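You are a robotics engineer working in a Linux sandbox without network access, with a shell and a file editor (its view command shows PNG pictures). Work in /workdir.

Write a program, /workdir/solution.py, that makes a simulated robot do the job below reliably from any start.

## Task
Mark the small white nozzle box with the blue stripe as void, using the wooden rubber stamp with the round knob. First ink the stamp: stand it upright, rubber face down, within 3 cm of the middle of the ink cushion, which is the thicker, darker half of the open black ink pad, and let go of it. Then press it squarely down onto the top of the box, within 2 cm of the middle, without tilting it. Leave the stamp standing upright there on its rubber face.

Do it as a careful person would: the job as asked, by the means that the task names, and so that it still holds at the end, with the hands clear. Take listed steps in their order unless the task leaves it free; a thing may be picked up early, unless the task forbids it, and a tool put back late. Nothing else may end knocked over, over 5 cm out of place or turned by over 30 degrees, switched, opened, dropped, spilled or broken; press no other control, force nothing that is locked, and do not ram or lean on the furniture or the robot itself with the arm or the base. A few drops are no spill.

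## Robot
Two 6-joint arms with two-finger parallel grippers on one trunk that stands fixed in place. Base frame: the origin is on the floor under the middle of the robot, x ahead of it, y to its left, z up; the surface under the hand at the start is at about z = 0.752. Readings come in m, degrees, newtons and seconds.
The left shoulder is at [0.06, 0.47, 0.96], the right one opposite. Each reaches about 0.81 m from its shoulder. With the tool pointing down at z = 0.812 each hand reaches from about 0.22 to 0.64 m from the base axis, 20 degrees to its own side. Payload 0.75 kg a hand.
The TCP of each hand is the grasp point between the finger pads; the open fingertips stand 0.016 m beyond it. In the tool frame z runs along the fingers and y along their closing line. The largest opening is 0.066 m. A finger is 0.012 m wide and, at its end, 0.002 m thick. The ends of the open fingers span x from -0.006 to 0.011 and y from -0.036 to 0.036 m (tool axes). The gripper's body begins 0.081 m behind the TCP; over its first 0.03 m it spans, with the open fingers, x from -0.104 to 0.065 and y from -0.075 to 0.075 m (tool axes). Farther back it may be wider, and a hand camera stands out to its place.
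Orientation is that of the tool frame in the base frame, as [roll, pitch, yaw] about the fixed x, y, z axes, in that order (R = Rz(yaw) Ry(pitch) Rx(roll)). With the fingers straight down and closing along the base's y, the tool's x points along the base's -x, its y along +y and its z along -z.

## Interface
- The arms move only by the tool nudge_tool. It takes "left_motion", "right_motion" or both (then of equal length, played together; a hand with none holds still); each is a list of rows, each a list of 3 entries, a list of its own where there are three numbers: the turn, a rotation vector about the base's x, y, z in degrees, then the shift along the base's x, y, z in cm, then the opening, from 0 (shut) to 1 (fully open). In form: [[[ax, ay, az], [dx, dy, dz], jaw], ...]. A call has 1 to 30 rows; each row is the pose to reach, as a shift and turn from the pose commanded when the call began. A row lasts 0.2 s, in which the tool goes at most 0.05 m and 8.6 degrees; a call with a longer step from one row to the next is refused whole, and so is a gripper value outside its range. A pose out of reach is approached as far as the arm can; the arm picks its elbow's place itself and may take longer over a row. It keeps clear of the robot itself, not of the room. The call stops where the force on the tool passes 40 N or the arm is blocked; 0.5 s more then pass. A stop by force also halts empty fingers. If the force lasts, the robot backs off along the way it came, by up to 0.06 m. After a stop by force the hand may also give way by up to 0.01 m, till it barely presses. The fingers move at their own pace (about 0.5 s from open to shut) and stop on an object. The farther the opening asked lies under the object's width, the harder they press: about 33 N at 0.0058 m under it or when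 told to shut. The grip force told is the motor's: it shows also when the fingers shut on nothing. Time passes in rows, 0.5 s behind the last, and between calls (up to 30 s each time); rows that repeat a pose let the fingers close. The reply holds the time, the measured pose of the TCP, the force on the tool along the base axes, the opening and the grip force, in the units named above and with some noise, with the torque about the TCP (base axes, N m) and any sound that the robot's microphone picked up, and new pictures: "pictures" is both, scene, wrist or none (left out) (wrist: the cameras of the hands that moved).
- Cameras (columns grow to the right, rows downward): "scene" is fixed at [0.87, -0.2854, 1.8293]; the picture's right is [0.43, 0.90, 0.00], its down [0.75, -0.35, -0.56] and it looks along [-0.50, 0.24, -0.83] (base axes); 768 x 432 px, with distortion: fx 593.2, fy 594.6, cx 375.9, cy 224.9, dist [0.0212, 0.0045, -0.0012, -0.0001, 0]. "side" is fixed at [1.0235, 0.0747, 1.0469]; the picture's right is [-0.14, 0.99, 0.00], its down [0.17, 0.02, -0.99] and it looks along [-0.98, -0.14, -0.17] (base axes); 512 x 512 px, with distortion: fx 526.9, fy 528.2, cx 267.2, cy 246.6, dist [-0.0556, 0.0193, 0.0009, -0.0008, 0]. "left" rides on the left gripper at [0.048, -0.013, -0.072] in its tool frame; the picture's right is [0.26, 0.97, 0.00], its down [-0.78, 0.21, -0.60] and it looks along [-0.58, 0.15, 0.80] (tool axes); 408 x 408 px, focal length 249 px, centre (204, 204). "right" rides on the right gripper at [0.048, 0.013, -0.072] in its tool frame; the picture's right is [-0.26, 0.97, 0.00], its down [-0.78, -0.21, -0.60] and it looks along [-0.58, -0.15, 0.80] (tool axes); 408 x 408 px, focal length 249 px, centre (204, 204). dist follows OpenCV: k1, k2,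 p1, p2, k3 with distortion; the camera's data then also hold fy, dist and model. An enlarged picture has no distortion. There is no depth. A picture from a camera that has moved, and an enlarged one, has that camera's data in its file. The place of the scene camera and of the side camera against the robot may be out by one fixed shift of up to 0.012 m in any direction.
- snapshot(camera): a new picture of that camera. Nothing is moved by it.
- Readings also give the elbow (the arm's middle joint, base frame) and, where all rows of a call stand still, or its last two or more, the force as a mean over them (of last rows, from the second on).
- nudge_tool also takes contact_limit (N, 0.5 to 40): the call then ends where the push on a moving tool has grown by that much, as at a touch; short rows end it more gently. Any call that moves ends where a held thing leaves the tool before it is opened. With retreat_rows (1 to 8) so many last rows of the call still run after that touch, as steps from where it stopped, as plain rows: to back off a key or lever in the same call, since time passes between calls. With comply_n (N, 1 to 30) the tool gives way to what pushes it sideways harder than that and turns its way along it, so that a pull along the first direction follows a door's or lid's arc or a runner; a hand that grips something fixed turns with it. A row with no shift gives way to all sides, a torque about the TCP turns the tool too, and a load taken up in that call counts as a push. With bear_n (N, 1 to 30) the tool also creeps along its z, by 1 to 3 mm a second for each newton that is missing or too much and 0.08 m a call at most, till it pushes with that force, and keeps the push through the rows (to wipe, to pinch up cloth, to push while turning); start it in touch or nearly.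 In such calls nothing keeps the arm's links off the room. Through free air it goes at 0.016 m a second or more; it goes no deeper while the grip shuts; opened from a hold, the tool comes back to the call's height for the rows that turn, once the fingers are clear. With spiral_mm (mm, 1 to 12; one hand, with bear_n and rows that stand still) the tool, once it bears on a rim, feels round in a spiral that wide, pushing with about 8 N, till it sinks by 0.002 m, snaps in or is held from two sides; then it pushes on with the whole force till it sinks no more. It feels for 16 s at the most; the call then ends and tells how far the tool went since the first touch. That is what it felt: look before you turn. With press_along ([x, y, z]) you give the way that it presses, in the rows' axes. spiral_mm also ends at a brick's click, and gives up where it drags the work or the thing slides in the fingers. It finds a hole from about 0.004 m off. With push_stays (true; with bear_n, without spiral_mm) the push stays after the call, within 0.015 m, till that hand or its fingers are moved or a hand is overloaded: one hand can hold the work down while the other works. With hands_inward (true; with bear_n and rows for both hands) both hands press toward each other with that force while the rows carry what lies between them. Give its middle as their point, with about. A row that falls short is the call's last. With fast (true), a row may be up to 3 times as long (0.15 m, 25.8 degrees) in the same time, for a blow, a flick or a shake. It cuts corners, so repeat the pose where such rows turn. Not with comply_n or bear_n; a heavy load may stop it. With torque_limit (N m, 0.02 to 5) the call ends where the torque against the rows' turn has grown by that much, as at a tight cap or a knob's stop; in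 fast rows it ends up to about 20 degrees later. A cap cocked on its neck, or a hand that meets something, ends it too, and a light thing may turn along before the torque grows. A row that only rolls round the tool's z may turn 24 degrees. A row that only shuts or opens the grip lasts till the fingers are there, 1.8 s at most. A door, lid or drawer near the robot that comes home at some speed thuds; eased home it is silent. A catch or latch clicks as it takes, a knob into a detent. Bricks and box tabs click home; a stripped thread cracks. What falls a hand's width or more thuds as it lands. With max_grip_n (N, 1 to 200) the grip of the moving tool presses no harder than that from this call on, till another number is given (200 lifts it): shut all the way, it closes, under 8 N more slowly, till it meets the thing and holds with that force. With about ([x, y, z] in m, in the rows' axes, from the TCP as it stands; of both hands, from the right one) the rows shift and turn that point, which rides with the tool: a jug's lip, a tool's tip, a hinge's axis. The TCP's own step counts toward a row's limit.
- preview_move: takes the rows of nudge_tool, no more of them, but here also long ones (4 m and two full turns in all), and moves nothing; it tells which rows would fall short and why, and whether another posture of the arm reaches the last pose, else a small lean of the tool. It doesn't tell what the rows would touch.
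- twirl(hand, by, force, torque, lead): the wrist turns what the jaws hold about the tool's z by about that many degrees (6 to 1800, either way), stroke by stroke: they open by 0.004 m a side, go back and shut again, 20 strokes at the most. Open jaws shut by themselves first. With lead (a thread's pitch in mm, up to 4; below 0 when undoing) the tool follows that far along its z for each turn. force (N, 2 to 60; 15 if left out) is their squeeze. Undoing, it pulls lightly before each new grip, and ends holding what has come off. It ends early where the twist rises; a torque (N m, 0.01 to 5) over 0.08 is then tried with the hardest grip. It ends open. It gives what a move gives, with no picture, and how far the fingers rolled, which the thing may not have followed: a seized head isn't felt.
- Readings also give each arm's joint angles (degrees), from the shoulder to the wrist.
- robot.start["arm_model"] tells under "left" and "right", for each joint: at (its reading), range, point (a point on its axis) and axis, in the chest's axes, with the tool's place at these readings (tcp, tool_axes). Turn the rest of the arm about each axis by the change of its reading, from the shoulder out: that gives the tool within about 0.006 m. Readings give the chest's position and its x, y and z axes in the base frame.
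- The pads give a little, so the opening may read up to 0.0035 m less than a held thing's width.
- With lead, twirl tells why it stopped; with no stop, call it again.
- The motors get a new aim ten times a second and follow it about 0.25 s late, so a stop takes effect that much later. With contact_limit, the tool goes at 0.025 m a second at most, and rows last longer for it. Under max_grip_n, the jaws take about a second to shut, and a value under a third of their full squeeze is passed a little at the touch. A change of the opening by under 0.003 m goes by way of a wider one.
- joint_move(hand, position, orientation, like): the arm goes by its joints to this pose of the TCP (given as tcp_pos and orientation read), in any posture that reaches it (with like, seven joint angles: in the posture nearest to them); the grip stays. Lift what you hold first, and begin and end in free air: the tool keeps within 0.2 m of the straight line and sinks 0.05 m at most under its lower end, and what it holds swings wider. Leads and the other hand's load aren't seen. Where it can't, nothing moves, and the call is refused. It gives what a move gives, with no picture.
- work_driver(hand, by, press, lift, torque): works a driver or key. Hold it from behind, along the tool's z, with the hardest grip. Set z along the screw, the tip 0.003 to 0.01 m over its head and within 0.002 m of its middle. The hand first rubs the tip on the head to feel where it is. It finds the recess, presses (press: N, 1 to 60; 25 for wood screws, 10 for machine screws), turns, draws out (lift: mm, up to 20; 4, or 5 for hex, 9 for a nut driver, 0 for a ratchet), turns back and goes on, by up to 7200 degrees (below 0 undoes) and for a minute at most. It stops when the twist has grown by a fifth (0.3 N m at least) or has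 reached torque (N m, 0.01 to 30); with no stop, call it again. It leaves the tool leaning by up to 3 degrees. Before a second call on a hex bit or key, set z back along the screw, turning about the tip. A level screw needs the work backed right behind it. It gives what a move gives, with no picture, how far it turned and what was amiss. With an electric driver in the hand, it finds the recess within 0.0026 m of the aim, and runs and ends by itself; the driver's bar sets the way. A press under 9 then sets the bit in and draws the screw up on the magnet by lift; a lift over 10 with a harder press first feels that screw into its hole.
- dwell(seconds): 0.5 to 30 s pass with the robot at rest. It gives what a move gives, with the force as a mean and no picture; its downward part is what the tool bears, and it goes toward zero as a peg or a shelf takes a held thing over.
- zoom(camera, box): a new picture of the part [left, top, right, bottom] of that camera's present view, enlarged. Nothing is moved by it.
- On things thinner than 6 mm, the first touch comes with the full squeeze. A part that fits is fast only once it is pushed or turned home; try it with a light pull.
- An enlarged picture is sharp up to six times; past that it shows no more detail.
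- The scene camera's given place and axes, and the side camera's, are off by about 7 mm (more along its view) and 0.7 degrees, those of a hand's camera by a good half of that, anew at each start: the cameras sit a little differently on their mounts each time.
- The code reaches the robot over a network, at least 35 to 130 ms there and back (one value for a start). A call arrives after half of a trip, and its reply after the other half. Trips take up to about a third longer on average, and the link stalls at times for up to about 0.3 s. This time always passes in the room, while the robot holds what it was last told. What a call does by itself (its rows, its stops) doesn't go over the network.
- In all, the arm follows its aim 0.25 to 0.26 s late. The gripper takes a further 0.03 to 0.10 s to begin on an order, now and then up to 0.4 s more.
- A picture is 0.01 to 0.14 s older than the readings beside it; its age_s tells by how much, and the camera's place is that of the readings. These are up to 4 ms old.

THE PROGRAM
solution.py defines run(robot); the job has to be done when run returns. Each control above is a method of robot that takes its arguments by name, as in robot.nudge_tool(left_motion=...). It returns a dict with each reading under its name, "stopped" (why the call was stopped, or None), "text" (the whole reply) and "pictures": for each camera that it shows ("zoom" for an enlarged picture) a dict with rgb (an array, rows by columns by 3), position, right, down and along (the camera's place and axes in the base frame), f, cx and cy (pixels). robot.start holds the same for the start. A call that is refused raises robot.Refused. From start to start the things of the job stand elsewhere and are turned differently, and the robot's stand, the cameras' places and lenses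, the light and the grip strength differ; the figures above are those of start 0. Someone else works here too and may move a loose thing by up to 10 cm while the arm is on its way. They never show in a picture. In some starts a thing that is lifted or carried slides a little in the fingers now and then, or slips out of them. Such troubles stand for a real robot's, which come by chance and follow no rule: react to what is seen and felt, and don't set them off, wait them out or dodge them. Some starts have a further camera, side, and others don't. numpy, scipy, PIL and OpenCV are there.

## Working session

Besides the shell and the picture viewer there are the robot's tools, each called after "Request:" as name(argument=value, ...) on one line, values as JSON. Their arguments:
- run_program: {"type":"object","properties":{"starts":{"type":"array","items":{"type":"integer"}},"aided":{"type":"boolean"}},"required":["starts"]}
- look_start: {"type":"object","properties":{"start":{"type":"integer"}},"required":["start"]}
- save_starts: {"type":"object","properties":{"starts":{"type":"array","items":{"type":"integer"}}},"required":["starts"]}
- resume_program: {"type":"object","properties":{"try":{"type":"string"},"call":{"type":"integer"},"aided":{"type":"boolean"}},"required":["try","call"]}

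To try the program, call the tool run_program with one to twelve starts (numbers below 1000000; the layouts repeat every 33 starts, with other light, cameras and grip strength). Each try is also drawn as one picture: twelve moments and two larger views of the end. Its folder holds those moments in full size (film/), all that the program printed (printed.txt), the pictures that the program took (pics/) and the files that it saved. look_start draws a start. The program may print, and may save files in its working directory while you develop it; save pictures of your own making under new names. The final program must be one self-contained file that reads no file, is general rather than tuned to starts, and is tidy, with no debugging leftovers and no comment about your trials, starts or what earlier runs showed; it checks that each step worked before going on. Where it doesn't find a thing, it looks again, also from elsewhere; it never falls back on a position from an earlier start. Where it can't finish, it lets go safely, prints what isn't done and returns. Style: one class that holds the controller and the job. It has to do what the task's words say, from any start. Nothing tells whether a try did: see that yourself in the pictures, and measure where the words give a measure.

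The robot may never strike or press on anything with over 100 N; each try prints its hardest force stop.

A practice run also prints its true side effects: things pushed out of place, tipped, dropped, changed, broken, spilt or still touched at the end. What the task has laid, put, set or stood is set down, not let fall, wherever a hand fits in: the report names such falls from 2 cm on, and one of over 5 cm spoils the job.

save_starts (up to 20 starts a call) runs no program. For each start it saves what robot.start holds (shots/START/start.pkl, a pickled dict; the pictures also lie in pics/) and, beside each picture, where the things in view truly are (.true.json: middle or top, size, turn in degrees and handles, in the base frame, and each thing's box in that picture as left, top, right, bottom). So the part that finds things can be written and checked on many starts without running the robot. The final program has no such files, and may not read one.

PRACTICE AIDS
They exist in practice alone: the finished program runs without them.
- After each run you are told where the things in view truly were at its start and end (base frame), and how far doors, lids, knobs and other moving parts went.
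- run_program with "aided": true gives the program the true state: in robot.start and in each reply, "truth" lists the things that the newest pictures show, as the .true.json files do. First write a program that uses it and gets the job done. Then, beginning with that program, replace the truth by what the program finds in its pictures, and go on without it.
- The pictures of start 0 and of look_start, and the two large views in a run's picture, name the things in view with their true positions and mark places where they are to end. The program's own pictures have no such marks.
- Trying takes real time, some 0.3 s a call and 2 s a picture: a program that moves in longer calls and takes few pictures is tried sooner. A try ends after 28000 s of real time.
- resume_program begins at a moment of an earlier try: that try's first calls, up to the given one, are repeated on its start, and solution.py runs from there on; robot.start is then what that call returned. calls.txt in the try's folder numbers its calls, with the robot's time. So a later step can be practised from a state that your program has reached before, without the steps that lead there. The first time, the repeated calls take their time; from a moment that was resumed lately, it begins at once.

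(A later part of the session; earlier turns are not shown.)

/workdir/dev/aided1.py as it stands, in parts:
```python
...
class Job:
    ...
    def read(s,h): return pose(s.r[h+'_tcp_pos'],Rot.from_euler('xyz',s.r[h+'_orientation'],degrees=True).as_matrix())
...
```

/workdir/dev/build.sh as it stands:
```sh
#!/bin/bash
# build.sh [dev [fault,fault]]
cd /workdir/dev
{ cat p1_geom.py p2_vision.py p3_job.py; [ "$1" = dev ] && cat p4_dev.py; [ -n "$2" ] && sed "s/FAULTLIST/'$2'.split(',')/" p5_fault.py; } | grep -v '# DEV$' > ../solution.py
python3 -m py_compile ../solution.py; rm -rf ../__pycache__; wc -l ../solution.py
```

```bash
cd /workdir/dev; sed -n 1,330p p3_job.py
```

```text
from p2_vision import *  # DEV


# ---------------------------------------------------------------- arms

PARKED = {hand: tool_pose([0.30, 0.42 * side, 1.05], -0.7 * side, 0) for hand, side in SIDE.items()}
EMPTY_HEIGHT = 0.96
CARRY_HEIGHT = 0.915
STRETCHED = 0.56  # shoulder to wrist; beyond it the joints' friction reads as a great force
EASY_LEAN = np.radians(38)
FINGER_POINTS = np.vstack([corners(((-0.008, 0.012), (-0.038, 0.038), (0.016,))),
                           corners(((-0.020, 0.022), (-0.055, 0.055), (-0.05,)))])
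BODY_POINTS = np.vstack([lattice([-0.104, -0.02, 0.065], [-0.075, 0, 0.075], [-0.081, -0.14]).reshape(-1, 3),
                         [0.068, 0, -0.062]])


def wrist_of(hand, tool):
    """The wrist's place as seen from the shoulder, and its bearing."""
    wrist = tool[:3, 3] - HAND_LENGTH * tool[:3, 2] - SHOULDER[hand]
    return wrist, np.arctan2(wrist[1], wrist[0])


def has_room(tool, margin, box):
    """Whether the hand keeps over the table and clears it, the robot's base and the box (if known)."""
    body = place(tool, BODY_POINTS)
    x, y, z = np.vstack([body, place(tool, FINGER_POINTS)]).T
    on_base = (x < BASE_PLATE[0][1] + 0.008 * margin) & (z < BASE_PLATE[2][1] + 0.015)
    floor = PAD.top if box is None else np.where(norm(body[:, :2] - box[:2, 3], axis=1) < 0.095, BOX.top, PAD.top)
    return not on_base.any() and np.abs(y).max() < 0.63 and np.all(body[:, 2] > floor + 0.005)


def posture_of(hand, tool):
    """The wrist's reach, and the angles in degrees that a pose asks of the upper arm and the wrist's joints."""
    wrist, bearing = wrist_of(hand, tool)
    reach = norm(wrist)
    links = np.array([UPPER_ARM, FOREARM])
    bends = np.arccos(np.clip((links ** 2 + reach ** 2 - links[::-1] ** 2) / (2 * links * reach), -1, 1))
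    upper_arm, forearm = np.arccos(wrist[2] / reach) + bends * [-1, 1]
    axes = turn([0, -forearm, 0]) @ turn(-bearing * UP) @ tool[:3, :3]
    roll, spin = np.arctan2(axes[1, 2], axes[0, 2]), np.arctan2(axes[2, 1], -axes[2, 0])
    return reach, *np.degrees([upper_arm, roll, tilt_of(axes), spin])


def strain(hand, tool, margin=0.0, box=None):
    """How awkward a pose is; infinite where the arm cannot take it or has no room.

    A margin of 1 leaves room for the corrections that follow a plan.
    """
    wrist, _ = wrist_of(hand, tool)
    if not 0.2 < norm(wrist) < 0.596 - 0.024 * margin or SIDE[hand] * wrist[1] > 0.12:
        return np.inf
    reach, upper_arm, roll, bend, spin = posture_of(hand, tool)
    slack = min(2 * (80 - upper_arm), 85 - abs(roll), bend - 8, 123 - bend, 160 - abs(spin))
    if slack < 10 * margin or not has_room(tool, margin, box):
        return np.inf
    return 250 * max(0, reach - 0.53) + 500 * max(0, reach - STRETCHED) + abs(roll) / 10 + (spin / 50) ** 2


def effort(hand, tool, margin, box):
    """The strain of working at a pose and of lifting the stamp from there."""
    low = strain(hand, tool, margin, box)
    return low if low == np.inf else max(low, strain(hand, at_height(tool, CARRY_HEIGHT), margin / 2))


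def glide(hand, start, goal, step):
    """Poses from start to goal: the wrist goes straight, the hand turns the way its joints allow."""
    def heading(tool):
        bearing = wrist_of(hand, tool)[1]
        return bearing + wrap(yaw_of(tool) - bearing)

    first, last = heading(start), heading(goal)
    rest = turn(-first * UP) @ start[:3, :3]
    tip = turn_vector(turn(-last * UP) @ goal[:3, :3] @ rest.T)
    way = goal[:3, 3] - start[:3, 3]
    count = int(1.5 * max(norm(way) / step, (abs(last - first) + norm(tip)) / 0.13)) + 1
    poses = []
    for even in np.linspace(0, 1, count + 1):
        share = even / 2 + (1 - np.cos(np.pi * even)) / 4
        axes = turn((first + share * (last - first)) * UP) @ turn(share * tip) @ rest
        swing = axes[:, 2] - (1 - share) * start[:3, 2] - share * goal[:3, 2]
        poses.append(pose(start[:3, 3] + share * way + HAND_LENGTH * swing * [1, 1, 0], axes))
    return poses


def detour(hand, start, goal):
    """A halfway pose with less lean if a glide would all but straighten the wrist, which may flip it over."""
    path = glide(hand, start, goal, 0.02)
    postures = [posture_of(hand, tool) for tool in path]
    if all(abs(roll) < 95 and bend > 12 for _, _, roll, bend, _ in postures[1:-1]):
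        return None
    halfway = path[len(path) // 2]
    via = tool_pose(halfway[:3, 3], yaw_of(halfway), min(lean_of(halfway), 0.5))
    return shifted(via, HAND_LENGTH * (via[:3, 2] - halfway[:3, 2]) * [1, 1, 0])


def at_height(tool, z):
    return shifted(tool, (z - tool[2, 3]) * UP)


def lean_of(tool):
    return np.pi - tilt_of(tool)


def spun(frame, angle):
    """A pose turned about the vertical through its own origin."""
    return turned(frame, angle * UP, frame[:3, 3])


def best_placing(hand, held, spot, margin=0.0, box=None):
    """The cost of the easiest way to set the held stamp on a spot, and by how much to spin it there."""
    best = (np.inf, None)
    for skew in np.radians(np.arange(-180, 180, 10)):
        tool = spun(spot, skew) @ inv(held)
        cost = effort(hand, tool, margin, box) + 20 * np.sin(skew) ** 2 + 30 * lean_of(tool) ** 2
        if cost < best[0]:
            best = (cost, skew)
    return best


def hanging(stamp):
    """The stamp as it hangs from its knob once lifted: a lying one swings upright."""
    if not lies(stamp):
        return stamp
    hinge = np.cross(stamp[:3, 2], UP)
    return turned(stamp, tilt_of(stamp) * hinge / norm(hinge), place(stamp, KNOB))


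def grasps_of(stamp):
    """Hand poses at the knob. A lying stamp is pinched across its handle, and nearer the fingertips."""
    if lies(stamp):
        headings = np.arctan2(stamp[1, 2], stamp[0, 2]) + np.array([0, np.pi])
        leans, knob_in_hand = np.arange(-40, 46, 5), [0.0045, 0.0, 0.006]
    else:
        headings = np.radians(np.arange(-180, 180, 10))
        leans, knob_in_hand = [0, 10, 18, 25, 31, 37, 43, 49, 55, 61], [0.003, 0.0, -0.003]
    for lean, heading in product(np.radians(leans), headings):
        tool = tool_pose(place(stamp, KNOB), heading, lean)
        yield shifted(tool, -tool[:3, :3] @ knob_in_hand)


def best_grasp(stamp, spot, margin, box, failed):
    """The hand and its pose at the knob that take the stamp to a spot most easily; None if none does.

    Poses like those that failed before count as harder.
    """
    best, best_cost = None, np.inf
    for tool, hand in product(grasps_of(stamp), SIDE):
        cost = 30 * lean_of(tool) ** 2 + effort(hand, tool, 0.8 * margin, box)
        cost += 20 * sum(apart(tool, other) < 0.02 and angle_between(tool, other) < 0.3 for other in failed)
        if cost < best_cost:
            cost += best_placing(hand, inv(tool) @ hanging(stamp), spot, margin, box)[0]
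            if cost < best_cost:
                best, best_cost = SimpleNamespace(hand=hand, tool=tool, lean=lean_of(tool)), cost
    return best


# ---------------------------------------------------------------- the job

STEPS = (PAD, BOX)
ROUNDS = 10
FIRM_GRIP, LIGHT_GRIP = 200, 2
CREEP = 0.003  # how far the soft joints carry the hand outward as it bears down
MIDDLE = np.array([0.33, 0.0, TABLE_Z])
SEARCH_POINTS = lattice([0.25, 0.40, 0.55], [0.0, -0.14, -0.28, -0.42, 0.14, 0.28], [TABLE_Z]).reshape(-1, 3)
AROUND = np.vstack([np.zeros(3), 0.07 * CIRCLE[::6]])


class StampJob:
    """Inks the stamp and presses it onto the box. A step that goes wrong raises RuntimeError."""

    def __init__(self, robot):
        self.robot = robot
        self.readings = robot.start
        self.to_do = list(STEPS)
        self.jaw = dict.fromkeys(SIDE, 1.0)
        self.hand = None          # the hand at work; the other one is parked
        self.held = None          # the stamp's pose in that hand's axes while it holds it
        self.origin = None        # where the held stamp was taken from
        self.last_seen = {}       # poses by name
        self.hard_to_see = set()  # names of things that were not made out past the held stamp
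        self.failed_grasps = []   # hand poses; a grasp stays listed unless it lifts the stamp
        self.hole = None          # one hole of the table, which anchors the common frame
        self.mount = {hand: [-0.04 * np.sum((MOUNT_SHIFTS / 0.0035) ** 2, 1)] for hand in SIDE}
        self.errors = {hand: [] for hand in SIDE}
        self.error = {hand: np.eye(4) for hand in SIDE}
        self.views = {hand: self.wrist_view(hand) for hand in SIDE}
        self.first_overview = self.scene_view()

    # ------------------------------------------------------------ readings and pictures

    def read_tool(self, hand):
        axes = Rotation.from_euler("xyz", self.readings[f"{hand}_orientation"], degrees=True)
        return pose(self.readings[f"{hand}_tcp_pos"], axes.as_matrix())

    def tool(self, hand):
        """The hand's true pose: its reading, corrected by the error last seen."""
        read, error = self.read_tool(hand), self.error[hand]
        return pose(read[:3, 3] + error[:3, 3], error[:3, :3] @ read[:3, :3])

    def opening(self, hand):
        return self.readings[f"{hand}_gripper_width"]

    def hide_robot(self, view, hands):
        if view.frame[0, 3] < BASE_PLATE[0][1]:
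            hide(view, [corners(BASE_PLATE)])
        for hand in hands:
            elbow = np.array(self.readings[f"{hand}_elbow"])
            hide(view, arm_solids(hand, elbow, self.read_tool(hand), self.opening(hand)))

    def wrist_view(self, hand):
        """The hand's newest picture in the common frame; it also tells the error of the hand's reading."""
        view, read = make_view(self.readings["pictures"][hand]), self.read_tool(hand)
        if self.opening(hand) > FULL_OPENING - 0.002 and len(self.mount[hand]) < 5:
            self.mount[hand].append(mount_evidence(view, read))
        view.frame = shifted(view.frame, view.frame[:3, :3] @ MOUNT_SHIFTS[sum(self.mount[hand]).argmax()])
        view.mount = inv(read) @ view.frame
        hide_own_fingers(view, read, self.opening(hand))
        self.hide_robot(view, set(SIDE) - {hand})

        # The error changes with the arm's posture, so begin from that of the nearest one seen.
        joints = np.array(self.readings[f"{hand}_joint angles"])
        known = self.errors[hand]
        gap, self.error[hand] = min(((norm(posture - joints), error) for posture, error in reversed(known)),
                                    key=lambda pair: pair[0], default=(np.inf, np.eye(4)))
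        view.frame = self.tool(hand) @ view.mount
        view.grid = fit_grid(view, np.radians(6 if known else 9), least=18 if gap < 20 else 8)
        if view.grid:
            self.hole = view.grid.hole if self.hole is None else self.hole
            shift = np.append(wrap(self.hole - view.grid.hole, HOLE_PITCH), view.grid.rise)
            view.frame = shifted(turned(view.frame, view.grid.turn, view.frame[:3, 3]), shift)
            true = view.frame @ inv(view.mount)
            self.error[hand] = pose(true[:3, 3] - read[:3, 3], true[:3, :3] @ read[:3, :3].T)
            known.append((joints, self.error[hand]))
        return view

    def scene_view(self):
        """The work area as the fixed camera sees it, good to a few centimetres."""
        whole = make_view(self.robot.start["pictures"]["scene"])
        pixels = project(whole, corners((*WORK_AREA.T, (TABLE_Z, TABLE_Z + 0.1))))
        box = np.clip([pixels.min(0), pixels.max(0)], 0, whole.clear.shape[::-1]).astype(int)
        view = make_view(self.robot.zoom(camera="scene", box=box.ravel().tolist())["pictures"]["zoom"])
        self.hide_robot(view, SIDE)
        return view

    def look(self):
        """A picture from the working hand. A held stamp is measured in it and then masked."""
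        self.stay(1, pictures="wrist")
        view = self.views[self.hand] = self.wrist_view(self.hand)
        if self.held is not None:
            self.measure_hold(view)
            hide_stamp(view, self.tool(self.hand) @ self.held)
        return view

    def measure_hold(self, view):
        """Follow the stamp if it has slid or swung between the pads."""
        tool, doubt = self.tool(self.hand), [0.004, 0.0005, 0.004, 0.08, 0.08, 0.08]
        best, best_score = self.held, 0.7
        for swing in sorted(np.linspace(-1, 1, 11), key=abs):
            guess = turned(self.held, [0, swing, 0], place(self.held, KNOB))
            fit = fit_stamp(view, tool @ guess, doubt, tool[:3, :3])
            score = fit.overlap - 0.03 * np.sqrt(abs(swing))
            if score > best_score:
                best, best_score = inv(tool) @ fit.pose, score
            if best_score > 0.86:
                break
        if norm(best[:3, 3] - self.held[:3, 3]) > 0.003 or angle_between(best, self.held) > 0.05:
            self.held = best

    # ------------------------------------------------------------ motion

    def send(self, rows, **options):
        """Play rows. A stop is a setback, unless the arm is stretched out in the air and feels only friction."""
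        self.readings = self.robot.nudge_tool(**{f"{self.hand}_motion": rows}, **options)
        if self.held is not None and self.opening(self.hand) < 0.01:
            self.held, self.to_do = None, list(STEPS)
            self.last_seen["stamp"] = at_height(self.tool(self.hand), TABLE_Z)
            raise RuntimeError("the stamp left the fingers")
        tool = self.tool(self.hand)
        stretched = tool[2, 3] > CARRY_HEIGHT - 0.035 and norm(wrist_of(self.hand, tool)[0]) > STRETCHED
        if self.readings["stopped"] and not stretched:
            raise RuntimeError(f"the {self.hand} hand was {self.readings['stopped']}")

    def stay(self, count, **options):
        self.send([[[0, 0, 0], [0, 0, 0], self.jaw[self.hand]]] * count, **options)

    def grip(self, jaw, force=FIRM_GRIP):
        self.jaw[self.hand] = jaw
        self.stay(3 if force == FIRM_GRIP else 10, max_grip_n=force)

    def move(self, goal, tolerance=np.inf):
        """Go to a true pose; as the joints lag and stick, go again while it is missed by over `tolerance`."""
        error = self.error[self.hand]
        aim = pose(goal[:3, 3] - error[:3, 3], error[:3, :3].T @ goal[:3, :3])
        for _ in range(4):
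            path = glide(self.hand, self.read_tool(self.hand), aim, 0.035 if self.held is None else 0.022)
            for first in range(0, len(path) - 1, 28):
                start, *poses = path[first:first + 29]
                rows = [[np.degrees(turn_vector(tool[:3, :3] @ start[:3, :3].T)).tolist(),
                         (100 * (tool[:3, 3] - start[:3, 3])).tolist(), self.jaw[self.hand]] for tool in poses]
                self.send(rows + rows[-1:] * 2)
                if self.readings["stopped"]:
                    break
            if not self.readings["stopped"] and self.miss(goal) < tolerance:
                return
        if self.readings["stopped"]:
            raise RuntimeError(f"the {self.hand} arm is stuck at full stretch")

    def miss(self, goal):
        """How far the hand is from a pose; a turn counts by what it moves the stamp's face."""
        tool = self.tool(self.hand)
        return max(norm(tool[:3, 3] - goal[:3, 3]), 0.08 * angle_between(tool, goal))

    def rise(self):
        """Go straight up to where the hand and its load clear everything on the table."""
        tool, height = self.tool(self.hand), EMPTY_HEIGHT if self.held is None else CARRY_HEIGHT
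        if tool[2, 3] < height - 0.02:
            self.move(at_height(tool, height), 0.015)

    def unflip(self):
        """If the wrist has flipped over, where its joints soon meet their stops, set it right in free air."""
        if abs(self.readings[f"{self.hand}_joint angles"][4]) > 120:
            parked = PARKED[self.hand]
            self.readings = self.robot.joint_move(
                hand=self.hand, position=parked[:3, 3].tolist(), like=self.robot.start[f"{self.hand}_joint angles"],
                orientation=Rotation.from_matrix(parked[:3, :3]).as_euler("xyz", degrees=True).tolist())

    def travel(self, goal):
        """Rise and go across to a pose high over the table."""
        for _ in range(2):
            self.rise()
```

```bash
cd /workdir/dev; sed -n 330,660p p3_job.py; cat p4_dev.py p5_fault.py
```

```text
            self.rise()
            self.unflip()
            via = detour(self.hand, self.tool(self.hand), goal)
            if via is not None:
                self.move(via)
            self.move(goal, 0.02)
            if self.miss(goal) < 0.04:
                return
        raise RuntimeError(f"the {self.hand} hand does not get across")

    def use(self, hand):
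        """Make a hand (or none) the working one, parking the one that worked before."""
        if self.hand not in (None, hand):
            self.travel(PARKED[self.hand])
        self.hand = hand

    # ------------------------------------------------------------ finding things

    def face(self, point):
        """Bring the working hand to where its camera sees a point well, if it can. A held stamp stays upright."""
        view = self.views[self.hand]
        blank = SimpleNamespace(**{**vars(view), "frame": view.mount, "clear": np.ones_like(view.clear)})
        hide_own_fingers(blank, np.eye(4), self.opening(self.hand))
        bearing = np.arctan2(*(point - SHOULDER[self.hand])[1::-1])
        if self.held is None:
            height = EMPTY_HEIGHT
            stances = [tool_pose(np.zeros(3), bearing, lean) for lean in np.radians([-10, 0, 10, 20, 30])]
        else:
            hide_stamp(blank, self.held)
            height, upright = CARRY_HEIGHT, inv(self.held)
            stances = [spun(upright, bearing - yaw_of(upright) + aside) for aside in np.radians(range(-60, 61, 20))]
        room = cv2.distanceTransform(np.pad(blank.clear, 1), cv2.DIST_L2, 3)[1:-1, 1:-1]
        span = np.arange(-0.3, 0.301, 0.02)
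        places = lattice(point[0] + span, point[1] + span, [height])[:, :, 0]
        options = []
        for stance in stances:
            local = (point - places) @ stance[:3, :3]
            free = sample(room, project(blank, local)) / view.focal * depth_of(blank, local)
            worth = np.minimum(free, 0.085) - 0.3 * norm(local - view.mount[:3, 3], axis=-1)
            fit = (free > 0.01) & in_work_area(places, margin=0.03)
            options += [(value, pose(position, stance[:3, :3])) for value, position in zip(worth[fit], places[fit])]
        for _, goal in sorted(options, key=lambda option: -option[0]):
            if strain(self.hand, goal, 0.8) < 16:
                self.travel(goal)
                return True
        return False

    def seek(self, name, find):
        """Find a thing with an empty hand's camera; returns its pose and the view that showed it.

        It is sought where it was, then where the fixed camera shows it or showed it before the
        arms were parked, then all over the table.
        `find(view, middle, half)` gives a sighting or None.
        """
        def places():
            if name in self.last_seen:
                yield self.last_seen[name][:3, 3]
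            self.use(None)
            hints = [find(view, WORK_AREA.mean(0), np.ptp(WORK_AREA, axis=0) / 2)
                     for view in (self.scene_view(), self.first_overview)]
            for hint in sorted(filter(None, hints), key=lambda hint: not hint.sure):
                yield hint.pose[:3, 3]
            yield from SEARCH_POINTS

        for point in places():
            for _ in range(3):
                self.use("left" if point[1] > 0.05 else "right")
                if not self.face(point):
                    break
                view = self.look()
                sighting = find(view, point[:2], 0.15)
                if sighting and sighting.sure:
                    self.last_seen[name] = sighting.pose
                    return sighting.pose, view
                if not sighting or norm(sighting.pose[:2, 3] - point[:2]) < 0.015:
                    break
                point = sighting.pose[:3, 3]
        raise RuntimeError(f"the {name} was not found")

    def seek_flat(self, thing):
        def find(view, middle, half):
            stamp = find_stamp(view)
            if stamp:
                hide_stamp(view, stamp.pose)
            sighting = find_flat(thing, view, middle, half)
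            expected = norm(sighting.pose[:2, 3] - middle) < 0.02
            covered = stamp and apart(stamp.pose, sighting.pose) < 0.07 and stamp.pose[2, 3] > thing.top - 0.025
            sighting.sure = sighting.merit > (6 if expected else 7.5) and sighting.shown > (0.3 if covered else 0.7)
            return sighting if sighting.merit > 3 and in_work_area(sighting.pose[:3, 3]) else None

        return self.seek(thing.name, find)[0]

    def seek_stamp(self):
        def find(view, *_):
            sighting = find_stamp(view)
            if sighting:
                sighting.sure = sighting.overlap > 0.76 and sighting.shown > 0.85
            return sighting

        return self.seek("stamp", find)

    def free_spots(self):
        """Bare places in the middle of the table: where a hole and its eight neighbours all show."""
        cells = set()
        for hand in SIDE:
            self.use(hand)
            if self.face(MIDDLE) and self.look().grid:
                steps = (table_holes(self.views[hand])[:, :2] - self.hole) / HOLE_PITCH
                cells |= {tuple(np.round(step)) for step in steps if norm(wrap(step, 1)) < 0.12}
        bare = [self.hole + HOLE_PITCH * np.array([i, j]) for i, j in cells
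                if cells >= set(product((i - 1, i, i + 1), (j - 1, j, j + 1)))]
        bare.sort(key=lambda point: norm(point - MIDDLE[:2]))
        return [level_pose(*point, TABLE_Z, 0) for point in bare[:8]]

    def glance(self, thing, spot):
        """Look past the held stamp: the thing at its spot, unless it shows clearly better elsewhere."""
        view = self.look()
        here = find_flat(thing, view, spot[:2, 3], 0.012, yaw_of(spot) + np.radians([-5, 0, 5]))
        best = find_flat(thing, view, spot[:2, 3], 0.13)
        seen = best if best.merit > max(5, here.merit + 3) else here
        seen.moved = seen is best
        return seen

    def find_again(self, thing, spot):
        """Where a thing is now, seen with the stamp in hand from one side after another."""
        for aside in AROUND:
            if self.face(spot[:3, 3] + aside):
                seen = self.glance(thing, spot)
                if seen.merit > (7.5 if seen.moved else 4.5) and seen.shown > 0.5:
                    self.last_seen[thing.name] = seen.pose
                    return seen.pose
        self.hard_to_see.add(thing.name)
        raise RuntimeError(f"the {thing.name} was not seen past the stamp")

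    # ------------------------------------------------------------ handling the stamp

    def plan(self, stamp, spot):
        """The best grasp for a transfer, close to the arm's limits only if there is no other."""
        known = self.last_seen.get(BOX.name), self.failed_grasps
        return best_grasp(stamp, spot, 1.0, *known) or best_grasp(stamp, spot, 0.3, *known)

    def pick(self, grasp, stamp):
        """Come down on the knob in stages, aiming anew at each, shut the fingers on it and lift it."""
        def goal(distance):
            return shifted(grasp.tool, place(stamp, KNOB) - knob - distance * grasp.tool[:3, 2])

        knob = place(stamp, KNOB)
        self.failed_grasps.append(grasp.tool)
        self.use(grasp.hand)
        self.travel(at_height(goal(0.10), EMPTY_HEIGHT))
        for distance, tolerance in ((0.10, 0.02), (0.04, 0.006), (0.0, 0.003)):
            for _ in range(4):
                self.move(goal(distance), tolerance)
                view = self.look()
                fit = fit_stamp(view, stamp, [0.02, 0.02, 0.006, 0.03, 0.03, 0.2])
                if fit.overlap < 0.7:
                    fit = find_stamp(view)
                if not fit or apart(fit.pose, stamp) > 0.025 or abs(tilt_of(fit.pose) - tilt_of(stamp)) > 0.3:
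                    raise RuntimeError("the stamp is no longer where it was")
                stamp = fit.pose
                if self.miss(goal(distance)) < 1.2 * tolerance:
                    break
            if self.miss(goal(distance)) > tolerance + 0.008:
                raise RuntimeError("the hand does not get to the knob")
        for force in (LIGHT_GRIP, 5 * LIGHT_GRIP) if lies(stamp) else (FIRM_GRIP,):
            if self.opening(self.hand) > 0.036:
                self.grip(0.0, force)
        if not 0.018 < self.opening(self.hand) < 0.036:
            raise RuntimeError("the fingers did not shut on the knob")
        held = inv(self.tool(self.hand)) @ hanging(stamp)
        self.held, self.origin = shifted(held, place(held, KNOB) * [0, -1, 0]), stamp
        if lies(stamp):
            self.origin = at_height(hanging(stamp), TABLE_Z)
            self.swing_upright()
        self.look()
        self.rise()
        self.failed_grasps.pop()

    def swing_upright(self):
        """Lift the lightly pinched knob slowly, so that the stamp swings under it, and then hold it fast."""
        self.send([[[0, 0, 0], [0, 0, height], 0.0] for height in np.linspace(0.35, 10.5, 30)], max_grip_n=LIGHT_GRIP)
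        self.stay(15)
        self.grip(0.0)

    def hover(self, spot, thing=None, wary=False):
        """Lower the stamp to just over a spot; if that is on a thing, keep aiming at the thing.

        Returns the spot as last seen, or None if the hand is wary and the thing seems to have gone.
        """
        def goal(gap):
            return shifted(aim @ inv(self.held), spot[:3, 3] - aim[:3, 3] + gap * UP - CREEP * outward)

        _, skew = best_placing(self.hand, self.held, spot, box=self.last_seen.get(BOX.name))
        if skew is None:
            raise RuntimeError("the place is out of reach with this hold")
        aim = spun(spot, skew)
        outward = turn(wrist_of(self.hand, aim @ inv(self.held))[1] * UP)[:, 0]
        self.travel(at_height(goal(0), CARRY_HEIGHT))
        for gap, tolerance in ((0.035, 0.008), (0.012, 0.003)):
            for _ in range(4):
                self.move(goal(gap), tolerance)
                if thing is None:
                    self.look()
                else:
                    seen = self.glance(thing, spot)
                    if wary and (seen.moved or seen.merit < -1.5):
                        return None
                    if seen.merit > 5 and seen.shown > 0.3 and not seen.moved:
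                        spot = seen.pose
                if self.miss(goal(gap)) < 1.3 * tolerance:
                    break
            if self.miss(goal(gap)) > tolerance + 0.012:
                raise RuntimeError("the stamp does not get over its place")
        return spot

    def press(self, force):
        """Bear straight down on the stamp; returns its pose."""
        self.stay(15, bear_n=force, press_along=[0, 0, -1])
        self.look()
        self.last_seen["stamp"] = self.tool(self.hand) @ self.held
        return self.last_seen["stamp"]

    def let_go(self):
        """Open the fingers and draw them off the knob."""
        self.held = None
        if self.jaw[self.hand] < 1:
            self.grip(1.0)
        tool = self.tool(self.hand)
        if tool[2, 3] < CARRY_HEIGHT - 0.02:
            self.move(shifted(tool, -0.07 * tool[:3, 2]), 0.02)
        self.rise()

    def set_down(self, spot):
        self.hover(spot)
        self.press(5)
        self.let_go()

    # ------------------------------------------------------------ the steps

    def relay(self, stamp, target, lean):
        """Stand the stamp on a bare place halfway, if that lets the hands lean less; tells whether it did."""
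        for spot in self.free_spots():
            there, onward = self.plan(stamp, spot), self.plan(spot, target)
            if there and onward and max(there.lean, onward.lean) < lean - 0.15:
                self.pick(there, stamp)
                self.set_down(spot)
                return True
        return False

    def stamp_on(self, thing, spot):
        """Press the held stamp onto a thing, following that if it is moved, let go, and check the outcome."""
        for wary in (True, True, False):
            if thing.name not in self.hard_to_see:
                spot = self.find_again(thing, spot)
            reached = self.hover(spot, thing, wary)
            if reached is not None:
                break
        if abs(self.press(thing.push)[2, 3] - thing.top) > 0.018:
            raise RuntimeError(f"the stamp did not come to rest on the {thing.name}")
        self.let_go()

        stamp, view = self.seek_stamp()
        hide_stamp(view, stamp)
        seen = find_flat(thing, view, stamp[:2, 3], 0.12)
        spot = seen.pose if seen.merit > 6 else reached
        if apart(stamp, spot) > thing.tolerance or tilt_of(stamp) > 0.15 or abs(stamp[2, 3] - thing.top) > 0.01:
            raise RuntimeError(f"the stamp does not stand on the middle of the {thing.name}")
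        self.to_do.remove(thing)

    def empty_hand(self):
        """After a setback, put a held stamp back where it came from and draw the hand clear."""
        if self.held is not None:
            self.set_down(self.origin)
        elif self.hand:
            self.let_go()

    def advance(self):
        """Handle the stamp once, in the way that the job needs next."""
        self.empty_hand()
        thing = self.to_do[0]
        spot = self.seek_flat(thing)
        stamp, _ = self.seek_stamp()
        grasp = self.plan(stamp, spot)
        # An inked stamp would mark the table, so it is stood there only if there is no other way.
        awkward = grasp is None or (thing is PAD and grasp.lean > EASY_LEAN)
        if awkward and self.relay(stamp, spot, grasp.lean if grasp else np.inf):
            return
        if grasp is None:
            raise RuntimeError(f"the hands cannot bring the stamp to the {thing.name}")
        self.pick(grasp, stamp)
        self.stamp_on(thing, spot)

    def lower_here(self):
        """Set the stamp down right under the hand."""
        for _ in range(3):
            self.press(5)
        self.let_go()

    def attempt(self, step, *arguments):
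        try:
            step(*arguments)
        except (RuntimeError, self.robot.Refused) as trouble:
            print(f"Setback: {trouble}")

    def run(self):
        for hand in (*SIDE, None):
            self.attempt(self.use, hand)
        for _ in range(ROUNDS):
            if self.to_do:
                self.attempt(self.advance)
        self.attempt(self.empty_hand)
        if self.held is not None:
            self.attempt(self.lower_here)
        self.attempt(self.use, None)
        for thing in self.to_do:
            print(f"Not done: the stamp has not been pressed onto the {thing.name}.")


def run(robot):
    StampJob(robot).run()
from p3_job import *  # DEV
import pickle as _pk, time as _tm, traceback as _tb
_LOG=[]; _F=[None]; _T={}; _N=[0]
def _say(*a): print(*a,file=_F[0],flush=True)
def _r(x,k=1000): return str(np.round(np.asarray(x,float)*k).astype(int).tolist()).replace(', ',',')
def _p(P): return f"{_r(P[:3,3])} y{np.degrees(yaw_of(P)):.0f} t{np.degrees(tilt_of(P)):.1f}"
def _tr(r):
    for t in r.get('truth',[]): _T['cushion' if 'top' in t and t['name']=='ink pad' else t['name']]=t
def _ts(n):
    t=_T.get(n)
    return '' if not t else f" TRUE {_r(t.get('top') or t['centre'])} y{t['yaw']} t{t.get('tilt')}"
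class _Bot:
    def __init__(s,r): s._r=r; s.start=r.start; s.Refused=r.Refused; _tr(r.start)
    def __getattr__(s,n):
        def f(**k):
            r=getattr(s._r,n)(**k); _N[0]+=1; _tr(r); h='left' if 'left_motion' in k else 'right'
            if n=='nudge_tool':
                rows=k[h+'_motion']; extra=[l for l in r['text'].split('\n') if not l.startswith(('left','right','time','chest','pictures','truth','stops so','stopped'))]
                _say(f"  #{_N[0]} t{r['time_s']} {h[0]} n{len(rows)} d{_r(rows[-1][1],10)} -> {_r(r[h+'_tcp_pos'])} F{_r(r[h+'_ft_force'],1)} w{r[h+'_gripper_width']*1000:.1f} g{r[h+'_finger_force']:.0f} J{_r(r[h+'_joint angles'][4:],1)}",r['stopped'] or '',extra or '',{a:b for a,b in k.items() if 'motion' not in a and a!='pictures'} or '')
            else: _say(f"  #{_N[0]} {n} {k}")
            return r
        return f
def _wrapf(name,fmt):
    f=globals()[name]
    def g(*a,**k):
        t=_tm.process_time(); r=f(*a,**k); m=fmt(r,*a)
        if m: _say('   ',name,m,f"({_tm.process_time()-t:.1f}s)")
        return r
    globals()[name]=g
_IN=[0]
def _fs(r,*a): return None if _IN[0] else f"{_p(r.pose)} ov{r.overlap:.2f} sh{r.shown:.2f}"+_ts('rubber stamp')
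_find0=find_stamp
def find_stamp(*a):
    _IN[0]=1; r=_find0(*a); _IN[0]=0; return r
_wrapf('fit_stamp',_fs); _wrapf('find_stamp',lambda r,*a:_fs(r) if r else 'None')
_wrapf('find_flat',lambda r,th,v,m,h,*a:f"{th.name[-3:]} h{np.max(h):.2f} {_p(r.pose)} m{r.merit:.1f} sh{r.shown:.2f}"+_ts('cushion' if th is PAD else 'nozzle box'))
_wrapf('detour',lambda r,*a:None if r is None else _p(r)); _wrapf('best_grasp',lambda r,*a:'None' if not r else f"{r.hand} head{np.degrees(yaw_of(r.tool)):.0f} lean{np.degrees(r.lean):.0f} to {_p(a[1])}")
def _wrapm(name):
    f=getattr(StampJob,name)
    def g(s,*a,**k):
        if name not in('wrist_view','scene_view'): _say(name.upper(),*[x.name for x in a if hasattr(x,'name')])
        r=f(s,*a,**k)
        if name in('wrist_view','scene_view'):
            h=a[0] if a else 'scene'; import copy; v=copy.copy(r); v.clear=r.clear.copy(); v.n=_N[0]; v.cam=h; v.T=dict(_T); v.held=s.held; v.tool=s.tool(h) if a else None; _LOG.append(v)
            if a: _say(f"    view{len(_LOG)-1} {h[0]} grid {r.grid.count if r.grid else None} err {_r(s.error[h][:3,3])} {_r(turn_vector(s.error[h][:3,:3]),57.3)}")
            else: _say(f"    view{len(_LOG)-1} scene {r.rgb.shape}")
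        return r
    setattr(StampJob,name,g)
for _m in dir(StampJob):
    if _m in('wrist_view','scene_view','seek_flat','seek_stamp','pick','hover','press','let_go','stamp_on','advance','relay','find_again','free_spots','lower_here','swing_upright','set_down'): _wrapm(_m)
_print0=print
def print(*a,**k):
    if 'file' not in k and _F[0]: _print0('!!',*a,file=_F[0],flush=True)
    _print0(*a,**k)
_run0=run
def run(robot):
    _F[0]=open('trace.txt','w'); _LOG.clear(); _N[0]=0; _T.clear(); t=_tm.process_time()
    try: _run0(_Bot(robot))
    except Exception as e: _say(_tb.format_exc()); print('EXC',repr(e))
    finally: _pk.dump(_LOG,open('views.pkl','wb')); print('calls',_N[0],'views',len(_LOG),'cpu',round(_tm.process_time()-t))
# dev only: emulated troubles
_FAULTS=FAULTLIST
_run1=run
def run(robot):
    rs=np.random.RandomState(int(1e4*sum(abs(np.array(robot.start['left_tcp_pos']+robot.start['right_tcp_pos']))))%99991)
    kind=_FAULTS[rs.randint(len(_FAULTS))]; which=rs.randint(2); left=[1]; _print0('FAULT',kind,which)
    def off(P,lo=.03,hi=.1):
        a=rs.uniform(0,7); d=rs.uniform(lo,hi)*np.array([np.cos(a),np.sin(a),0]); Q=spun(shifted(P,d),rs.uniform(-.3,.3)); Q[0,3]=max(Q[0,3],.22); print('emulated stale by',_r(Q[:3,3]-P[:3,3])); return Q
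    def due(s):
        if left[0] and 2-len(s.to_do)==which: left[0]=0; return True
    O={n:getattr(StampJob,n) for n in('send','stamp_on','pick','find_again','advance')}
    def send(s,rows,**k):
        if kind in('drop','topple') and s.held is not None and np.hypot(*rows[-1][1][:2])>6 and len(rows)>6 and due(s):
            if kind=='drop':
                i=rs.randint(2,len(rows)-3); rows=[[r[0],r[1],1.0 if i<=j<i+3 else 0.0] for j,r in enumerate(rows)]+[rows[-1]]*(2 if len(rows)<29 else 0)
            else:
                i=rs.randint(len(rows)//3,len(rows)//2+1); O['send'](s,rows[:i]); a=rs.uniform(0,7); v=35*np.array([np.cos(a),np.sin(a),0])
                R=[[(v*j/6).tolist(),[0,0,-j*.5],0.0] for j in range(1,7)]; rows=R+[R[-1]]*2+[[R[-1][0],R[-1][1],1.0]]*4+[[R[-1][0],[0,0,2],1.0],[R[-1][0],[0,0,5],1.0]]+[[R[-1][0],[0,0,5],0.0]]*4
        O['send'](s,rows,**k)
    def stamp_on(s,thing,spot):
        if kind=='moved' and due(s): spot=s.last_seen[thing.name]=off(spot)
        O['stamp_on'](s,thing,spot)
    def find_again(s,thing,spot):
        r=O['find_again'](s,thing,spot)
        if kind=='late' and due(s): r=s.last_seen[thing.name]=off(r,.02)
        return r
    def pick(s,grasp,stamp):
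        if kind=='stale' and due(s):
            q=s.last_seen['stamp']=off(stamp,.015); g=s.plan(q,level_pose(.33,0,TABLE_Z,0)); grasp,stamp=(g,q) if g else (grasp,stamp)
        O['pick'](s,grasp,stamp)
    def advance(s):
        if kind in('far','near') and left[0]:
            left[0]=0; spot=level_pose(*((.635,0.) if kind=='far' else (.2,.06*rs.choice([-1,1]))),TABLE_Z,0); st,_=s.seek_stamp(); g=s.plan(st,spot); s.pick(g,st); s.set_down(spot); _print0('relocated',g.hand,g.lean)
        O['advance'](s)
    for n,f in dict(advance=advance,send=send,stamp_on=stamp_on,pick=pick,find_again=find_again).items(): setattr(StampJob,n,f)
    try: _run1(robot)
    finally:
        for n in O: setattr(StampJob,n,O[n])
```

```bash
cd /workdir; ls runs | tail -15; grep -n "J\[" runs/021_start275/trace.txt | sed -n 100,135p | cut -c1-150; sed -n 115,126p runs/021_start275/calls.txt | cut -c1-160
```

```text
019_start215
020_start231
020_start233
020_start237
020_start240
020_start242
020_start245
021_start264
021_start265
021_start270
021_start275
021_start278
022_start273
022_start275
022_start278
115 281.6 s nudge_tool
116 282.4 s nudge_tool
117 286.5 s nudge_tool
118 288.1 s nudge_tool
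119 288.9 s nudge_tool
120 296.2 s nudge_tool
121 297.6 s nudge_tool
122 299.2 s nudge_tool
123 300.7 s nudge_tool
124 301.9 s nudge_tool
125 302.8 s nudge_tool
126 307.6 s nudge_tool
```

```bash
cd /workdir; grep -nE "^  #1[0-3][0-9] |^[A-Z!]" runs/021_start275/trace.txt | sed -n '/#105/,/#135/p' | cut -c1-170
```

```text
274:  #105 t263.7 r n3 d[8,3,11] -> [643,-2,819] F[5,4,-4] w26.1 g33   
275:  #106 t264.5 r n3 d[8,3,11] -> [643,-2,819] F[4,5,-4] w26.1 g34   
276:  #107 t265.4 r n1 d[0,0,0] -> [643,-1,819] F[3,4,-3] w26.1 g33   
279:PRESS
280:  #108 t267.6 r n15 d[0,0,0] -> [642,-2,819] F[27,22,-8] w26.1 g33   {'bear_n': 5, 'press_along': [0, 0, -1]}
281:  #109 t268.4 r n1 d[0,0,0] -> [642,-2,819] F[25,20,-8] w26.1 g34   
284:LET_GO
285:  #110 t270.2 r n3 d[0,0,0] -> [642,-2,819] F[22,18,-7] w66.4 g0   {'max_grip_n': 200}
286:  #111 t271.8 r n5 d[-46,-34,40] -> [600,-33,858] F[18,15,-7] w66.4 g0   
287:  #112 t273.9 r n7 d[0,0,109] -> [598,-28,951] F[0,0,-8] w66.4 g0   
288:  #113 t276.1 r n8 d[2,-5,16] -> [599,-32,1008] F[-20,-17,-4] w66.4 g0   
289:  #114 t277.5 r n4 d[1,-1,-41] -> [599,-30,967] F[6,6,5] w66.4 g0   
290:SEEK_FLAT ink cushion
291:  #115 t281.6 r n17 d[-259,22,0] -> [349,-18,971] F[-12,-21,-8] w66.4 g0   
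292:  #116 t282.4 r n1 d[0,0,0] -> [349,-17,971] F[-12,-20,-6] w66.4 g0   
296:SEEK_STAMP
297:  #117 t286.5 r n11 d[164,-1,-6] -> [472,-10,971] F[3,4,6] w66.4 g0   
298:  #118 t288.1 r n5 d[42,-9,-5] -> [504,-15,963] F[-12,-12,0] w66.4 g0   
299:  #119 t288.9 r n1 d[0,0,0] -> [505,-15,963] F[-11,-12,-1] w66.4 g0   
303:RELAY
304:FREE_SPOTS
305:  #120 t296.2 r n22 d[-196,-400,93] -> [418,-296,1028] F[1,-1,-1] w66.4 g0 stopped in row 22 (right hand): the arm was blocked; the commanded pose is now the measured
306:!! Setback: the right hand was stopped in row 22 (right hand): the arm was blocked; the commanded pose is now the measured one
307:ADVANCE
308:LET_GO
309:SEEK_FLAT ink cushion
310:  #121 t297.6 r n16 d[-81,293,-62] -> [405,-250,1020] F[-9,-6,-2] w66.4 g0   
311:  #122 t299.2 r n14 d[-69,247,-54] -> [383,-164,1002] F[-12,-12,-6] w66.4 g0   
312:  #123 t300.7 r n10 d[-46,161,-36] -> [370,-115,991] F[-7,-8,0] w66.4 g0   
313:  #124 t301.9 r n8 d[-34,112,-24] -> [362,-82,983] F[-11,-17,-6] w66.4 g0   
314:  #125 t302.8 r n1 d[0,0,0] -> [362,-82,984] F[-11,-17,-5] w66.4 g0   
318:SEEK_STAMP
319:  #126 t307.6 r n10 d[148,65,-20] -> [428,-46,971] F[-14,-16,-3] w66.4 g0   
320:  #127 t308.9 r n6 d[82,29,-8] -> [467,-29,965] F[-14,-17,-2] w66.4 g0   
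321:  #128 t309.9 r n4 d[43,12,-1] -> [487,-22,963] F[-15,-18,-4] w66.4 g0   
322:  #129 t310.7 r n4 d[24,5,0] -> [489,-20,963] F[-17,-19,-6] w66.4 g0   
323:  #130 t311.6 r n1 d[0,0,0] -> [489,-20,964] F[-12,-12,-1] w66.4 g0   
327:RELAY
328:FREE_SPOTS
329:  #131 t315.2 r n22 d[-181,-395,93] -> [465,-74,961] F[15,17,0] w66.4 g0   
330:  #132 t320.0 l n21 d[11,-417,-94] -> [314,2,956] F[-13,26,-6] w66.1 g0   
331:  #133 t320.9 l n1 d[0,0,0] -> [314,2,956] F[-11,23,-7] w66.1 g0   
333:  #134 t326.7 l n21 d[-11,418,94] -> [306,418,1052] F[10,-3,3] w66.1 g0   
334:  #135 t328.2 r n11 d[-146,81,4] -> [417,-47,979] F[-13,-16,-6] w66.4 g0   
```

```bash
cd /workdir/dev; python3 - <<'E'
s=open('p5_fault.py').read()
s=s.replace("if kind in('far','near') and left[0]:","if kind=='flip': globals()['detour']=lambda *a:None\n        if kind in('far','near','flip') and left[0]:")
s=s.replace("((.635,0.) if kind=='far' else","((.635,0.) if kind!='near' else")
open('p5_fault.py','w').write(s)
E
./build.sh dev flip
```

```text
1270 ../solution.py
```

Request:
run_program(starts=[275,278], aided=true)

```text
start 275: the program ran to its end; ended at 323 s after 107 calls; force stops 0; side effects: none; picture: runs/023_start275/film.png
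truly, at the start (base frame, m): rubber stamp middle [0.435, 0.083, 0.791], turned -90.0 degrees; ink pad top [0.353, -0.001, 0.766], turned 112.0 degrees; nozzle box middle [0.358, -0.207, 0.777], turned 114.0 degrees; ink pad middle [0.319, -0.014, 0.76], turned 112.0 degrees; probe switch middle [0.443, 0.27, 0.789], turned to -0.0 degrees (shut 0.0, open 60.0); clear spatter guard middle [0.717, -0.35, 0.787], turned -90.0 degrees; laser height probe middle [0.499, 0.27, 0.767], turned 0.0 degrees
truly, at the end (base frame, m): rubber stamp middle [0.36, -0.206, 0.841], turned -64.0 degrees; ink pad top [0.353, -0.001, 0.766], turned 112.0 degrees; nozzle box middle [0.358, -0.207, 0.777], turned 114.0 degrees; probe switch middle [0.443, 0.27, 0.789], turned to -0.0 degrees (shut 0.0, open 60.0); GAS key middle [0.503, 0.579, 0.812], slid to -0.0 (shut 0.0, open 0.002); CLEAR key middle [0.486, 0.601, 0.812], slid to -0.0 (shut 0.0, open 0.002); HOLD key middle [0.521, 0.556, 0.812], slid to -0.0 (shut 0.0, open 0.002); RUN key middle [0.539, 0.534, 0.812], slid to -0.0 (shut 0.0, open 0.002); pendant enabling button middle [0.555, 0.445, 0.796], slid to -0.0 (shut 0.0, open 0.003); DEL key middle [0.526, 0.597, 0.812], slid to -0.0 (shut 0.0, open 0.002); HOME key middle [0.509, 0.619, 0.812], slid to -0.0 (shut 0.0, open 0.002); REC key middle [0.544, 0.574, 0.812], slid to -0.0 (shut 0.0, open 0.002); SPEED key middle [0.561, 0.552, 0.812], slid to -0.0 (shut 0.0, open 0.002); laser height probe middle [0.499, 0.27, 0.767], turned 0.0 degrees; pendant stop button middle [0.611, 0.421, 0.836], slid to 0.0 (shut 0.0, open 0.006); Y plus key middle [0.549, 0.614, 0.812], slid to -0.0 (shut 0.0, open 0.002)
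truly, parts that move: probe switch turns from 0 (shut) to 60 (open) degrees: -0 at the start, -0 to -0 on the way, -0 at the end; GAS key slides from 0 (shut) to 2 (open) mm: -0 at the start, -0 to -0 on the way, -0 at the end; HOLD key slides from 0 (shut) to 2 (open) mm: -0 at the start, -0 to -0 on the way, -0 at the end; CLEAR key slides from 0 (shut) to 2 (open) mm: -0 at the start, -0 to -0 on the way, -0 at the end; RUN key slides from 0 (shut) to 2 (open) mm: -0 at the start, -0 to -0 on the way, -0 at the end; pendant enabling button slides from 0 (shut) to 3 (open) mm: -0 at the start, -0 to -0 on the way, -0 at the end; DEL key slides from 0 (shut) to 2 (open) mm: -0 at the start, -0 to -0 on the way, -0 at the end; REC key slides from 0 (shut) to 2 (open) mm: -0 at the start, -0 to -0 on the way, -0 at the end
FAULT flip 1
relocated left 0.959931088596881
calls 107 views 38 cpu 104

start 278: the program ran to its end; ended at 238 s after 89 calls; force stops 0; side effects: stamp tipped; stamp was not pressed home; picture: runs/023_start278/film.png
truly, at the start (base frame, m): rubber stamp middle [0.392, -0.02, 0.791], turned -90.0 degrees; ink pad top [0.283, -0.201, 0.766], turned -117.0 degrees; nozzle box middle [0.475, -0.378, 0.777], turned -112.0 degrees; probe switch middle [0.44, 0.082, 0.789], turned to -0.0 degrees (shut 0.0, open 60.0); ink pad middle [0.315, -0.218, 0.76], turned -117.0 degrees; laser height probe middle [0.495, 0.082, 0.767], turned 0.0 degrees; clear spatter guard middle [0.667, -0.45, 0.787], turned -90.0 degrees
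truly, at the end (base frame, m): rubber stamp middle [0.34, -0.211, 0.777], turned -131.0 degrees; ink pad top [0.283, -0.201, 0.766], turned -118.0 degrees; nozzle box middle [0.475, -0.378, 0.777], turned -112.0 degrees; CLEAR key middle [0.436, 0.501, 0.812], slid to -0.0 (shut 0.0, open 0.002); GAS key middle [0.453, 0.479, 0.812], slid to -0.0 (shut 0.0, open 0.002); HOLD key middle [0.471, 0.456, 0.812], slid to -0.0 (shut 0.0, open 0.002); HOME key middle [0.459, 0.519, 0.812], slid to -0.0 (shut 0.0, open 0.002); RUN key middle [0.488, 0.434, 0.812], slid to -0.0 (shut 0.0, open 0.002); DEL key middle [0.476, 0.497, 0.812], slid to -0.0 (shut 0.0, open 0.002); REC key middle [0.494, 0.474, 0.812], slid to -0.0 (shut 0.0, open 0.002); SPEED key middle [0.511, 0.452, 0.812], slid to -0.0 (shut 0.0, open 0.002); Y plus key middle [0.499, 0.515, 0.812], slid to -0.0 (shut 0.0, open 0.002); X plus key middle [0.517, 0.492, 0.812], slid to -0.0 (shut 0.0, open 0.002); RESET key middle [0.534, 0.47, 0.812], slid to -0.0 (shut 0.0, open 0.002); Y minus key middle [0.522, 0.532, 0.812], slid to -0.0 (shut 0.0, open 0.002); pendant stop button middle [0.56, 0.321, 0.836], slid to 0.0 (shut 0.0, open 0.006)
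truly, parts that move: probe switch turns from 0 (shut) to 60 (open) degrees: -0 at the start, -0 to -0 on the way, -0 at the end; CLEAR key slides from 0 (shut) to 2 (open) mm: -0 at the start, -0 to -0 on the way, -0 at the end; GAS key slides from 0 (shut) to 2 (open) mm: -0 at the start, -0 to -0 on the way, -0 at the end; HOLD key slides from 0 (shut) to 2 (open) mm: -0 at the start, -0 to -0 on the way, -0 at the end; HOME key slides from 0 (shut) to 2 (open) mm: -0 at the start, -0 to -0 on the way, -0 at the end; RUN key slides from 0 (shut) to 2 (open) mm: -0 at the start, -0 to -0 on the way, -0 at the end; DEL key slides from 0 (shut) to 2 (open) mm: -0 at the start, -0 to -0 on the way, -0 at the end; REC key slides from 0 (shut) to 2 (open) mm: -0 at the start, -0 to -0 on the way, -0 at the end
FAULT flip 1
relocated right 0.959931088596881
Setback: it found no way there; nothing moved
Setback: it found no way there; nothing moved
Setback: it found no way there; nothing moved
Setback: it found no way there; nothing moved
Setback: it found no way there; nothing moved
Setback: it found no way there; nothing moved
Setback: it found no way there; nothing moved
Setback: it found no way there; nothing moved
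Setback: it found no way there; nothing moved
Setback: it found no way there; nothing moved
Setback: it found no way there; nothing moved
Not done: the stamp has not been pressed onto the ink cushion.
Not done: the stamp has not been pressed onto the nozzle box.
calls 78 views 26 cpu 87
```

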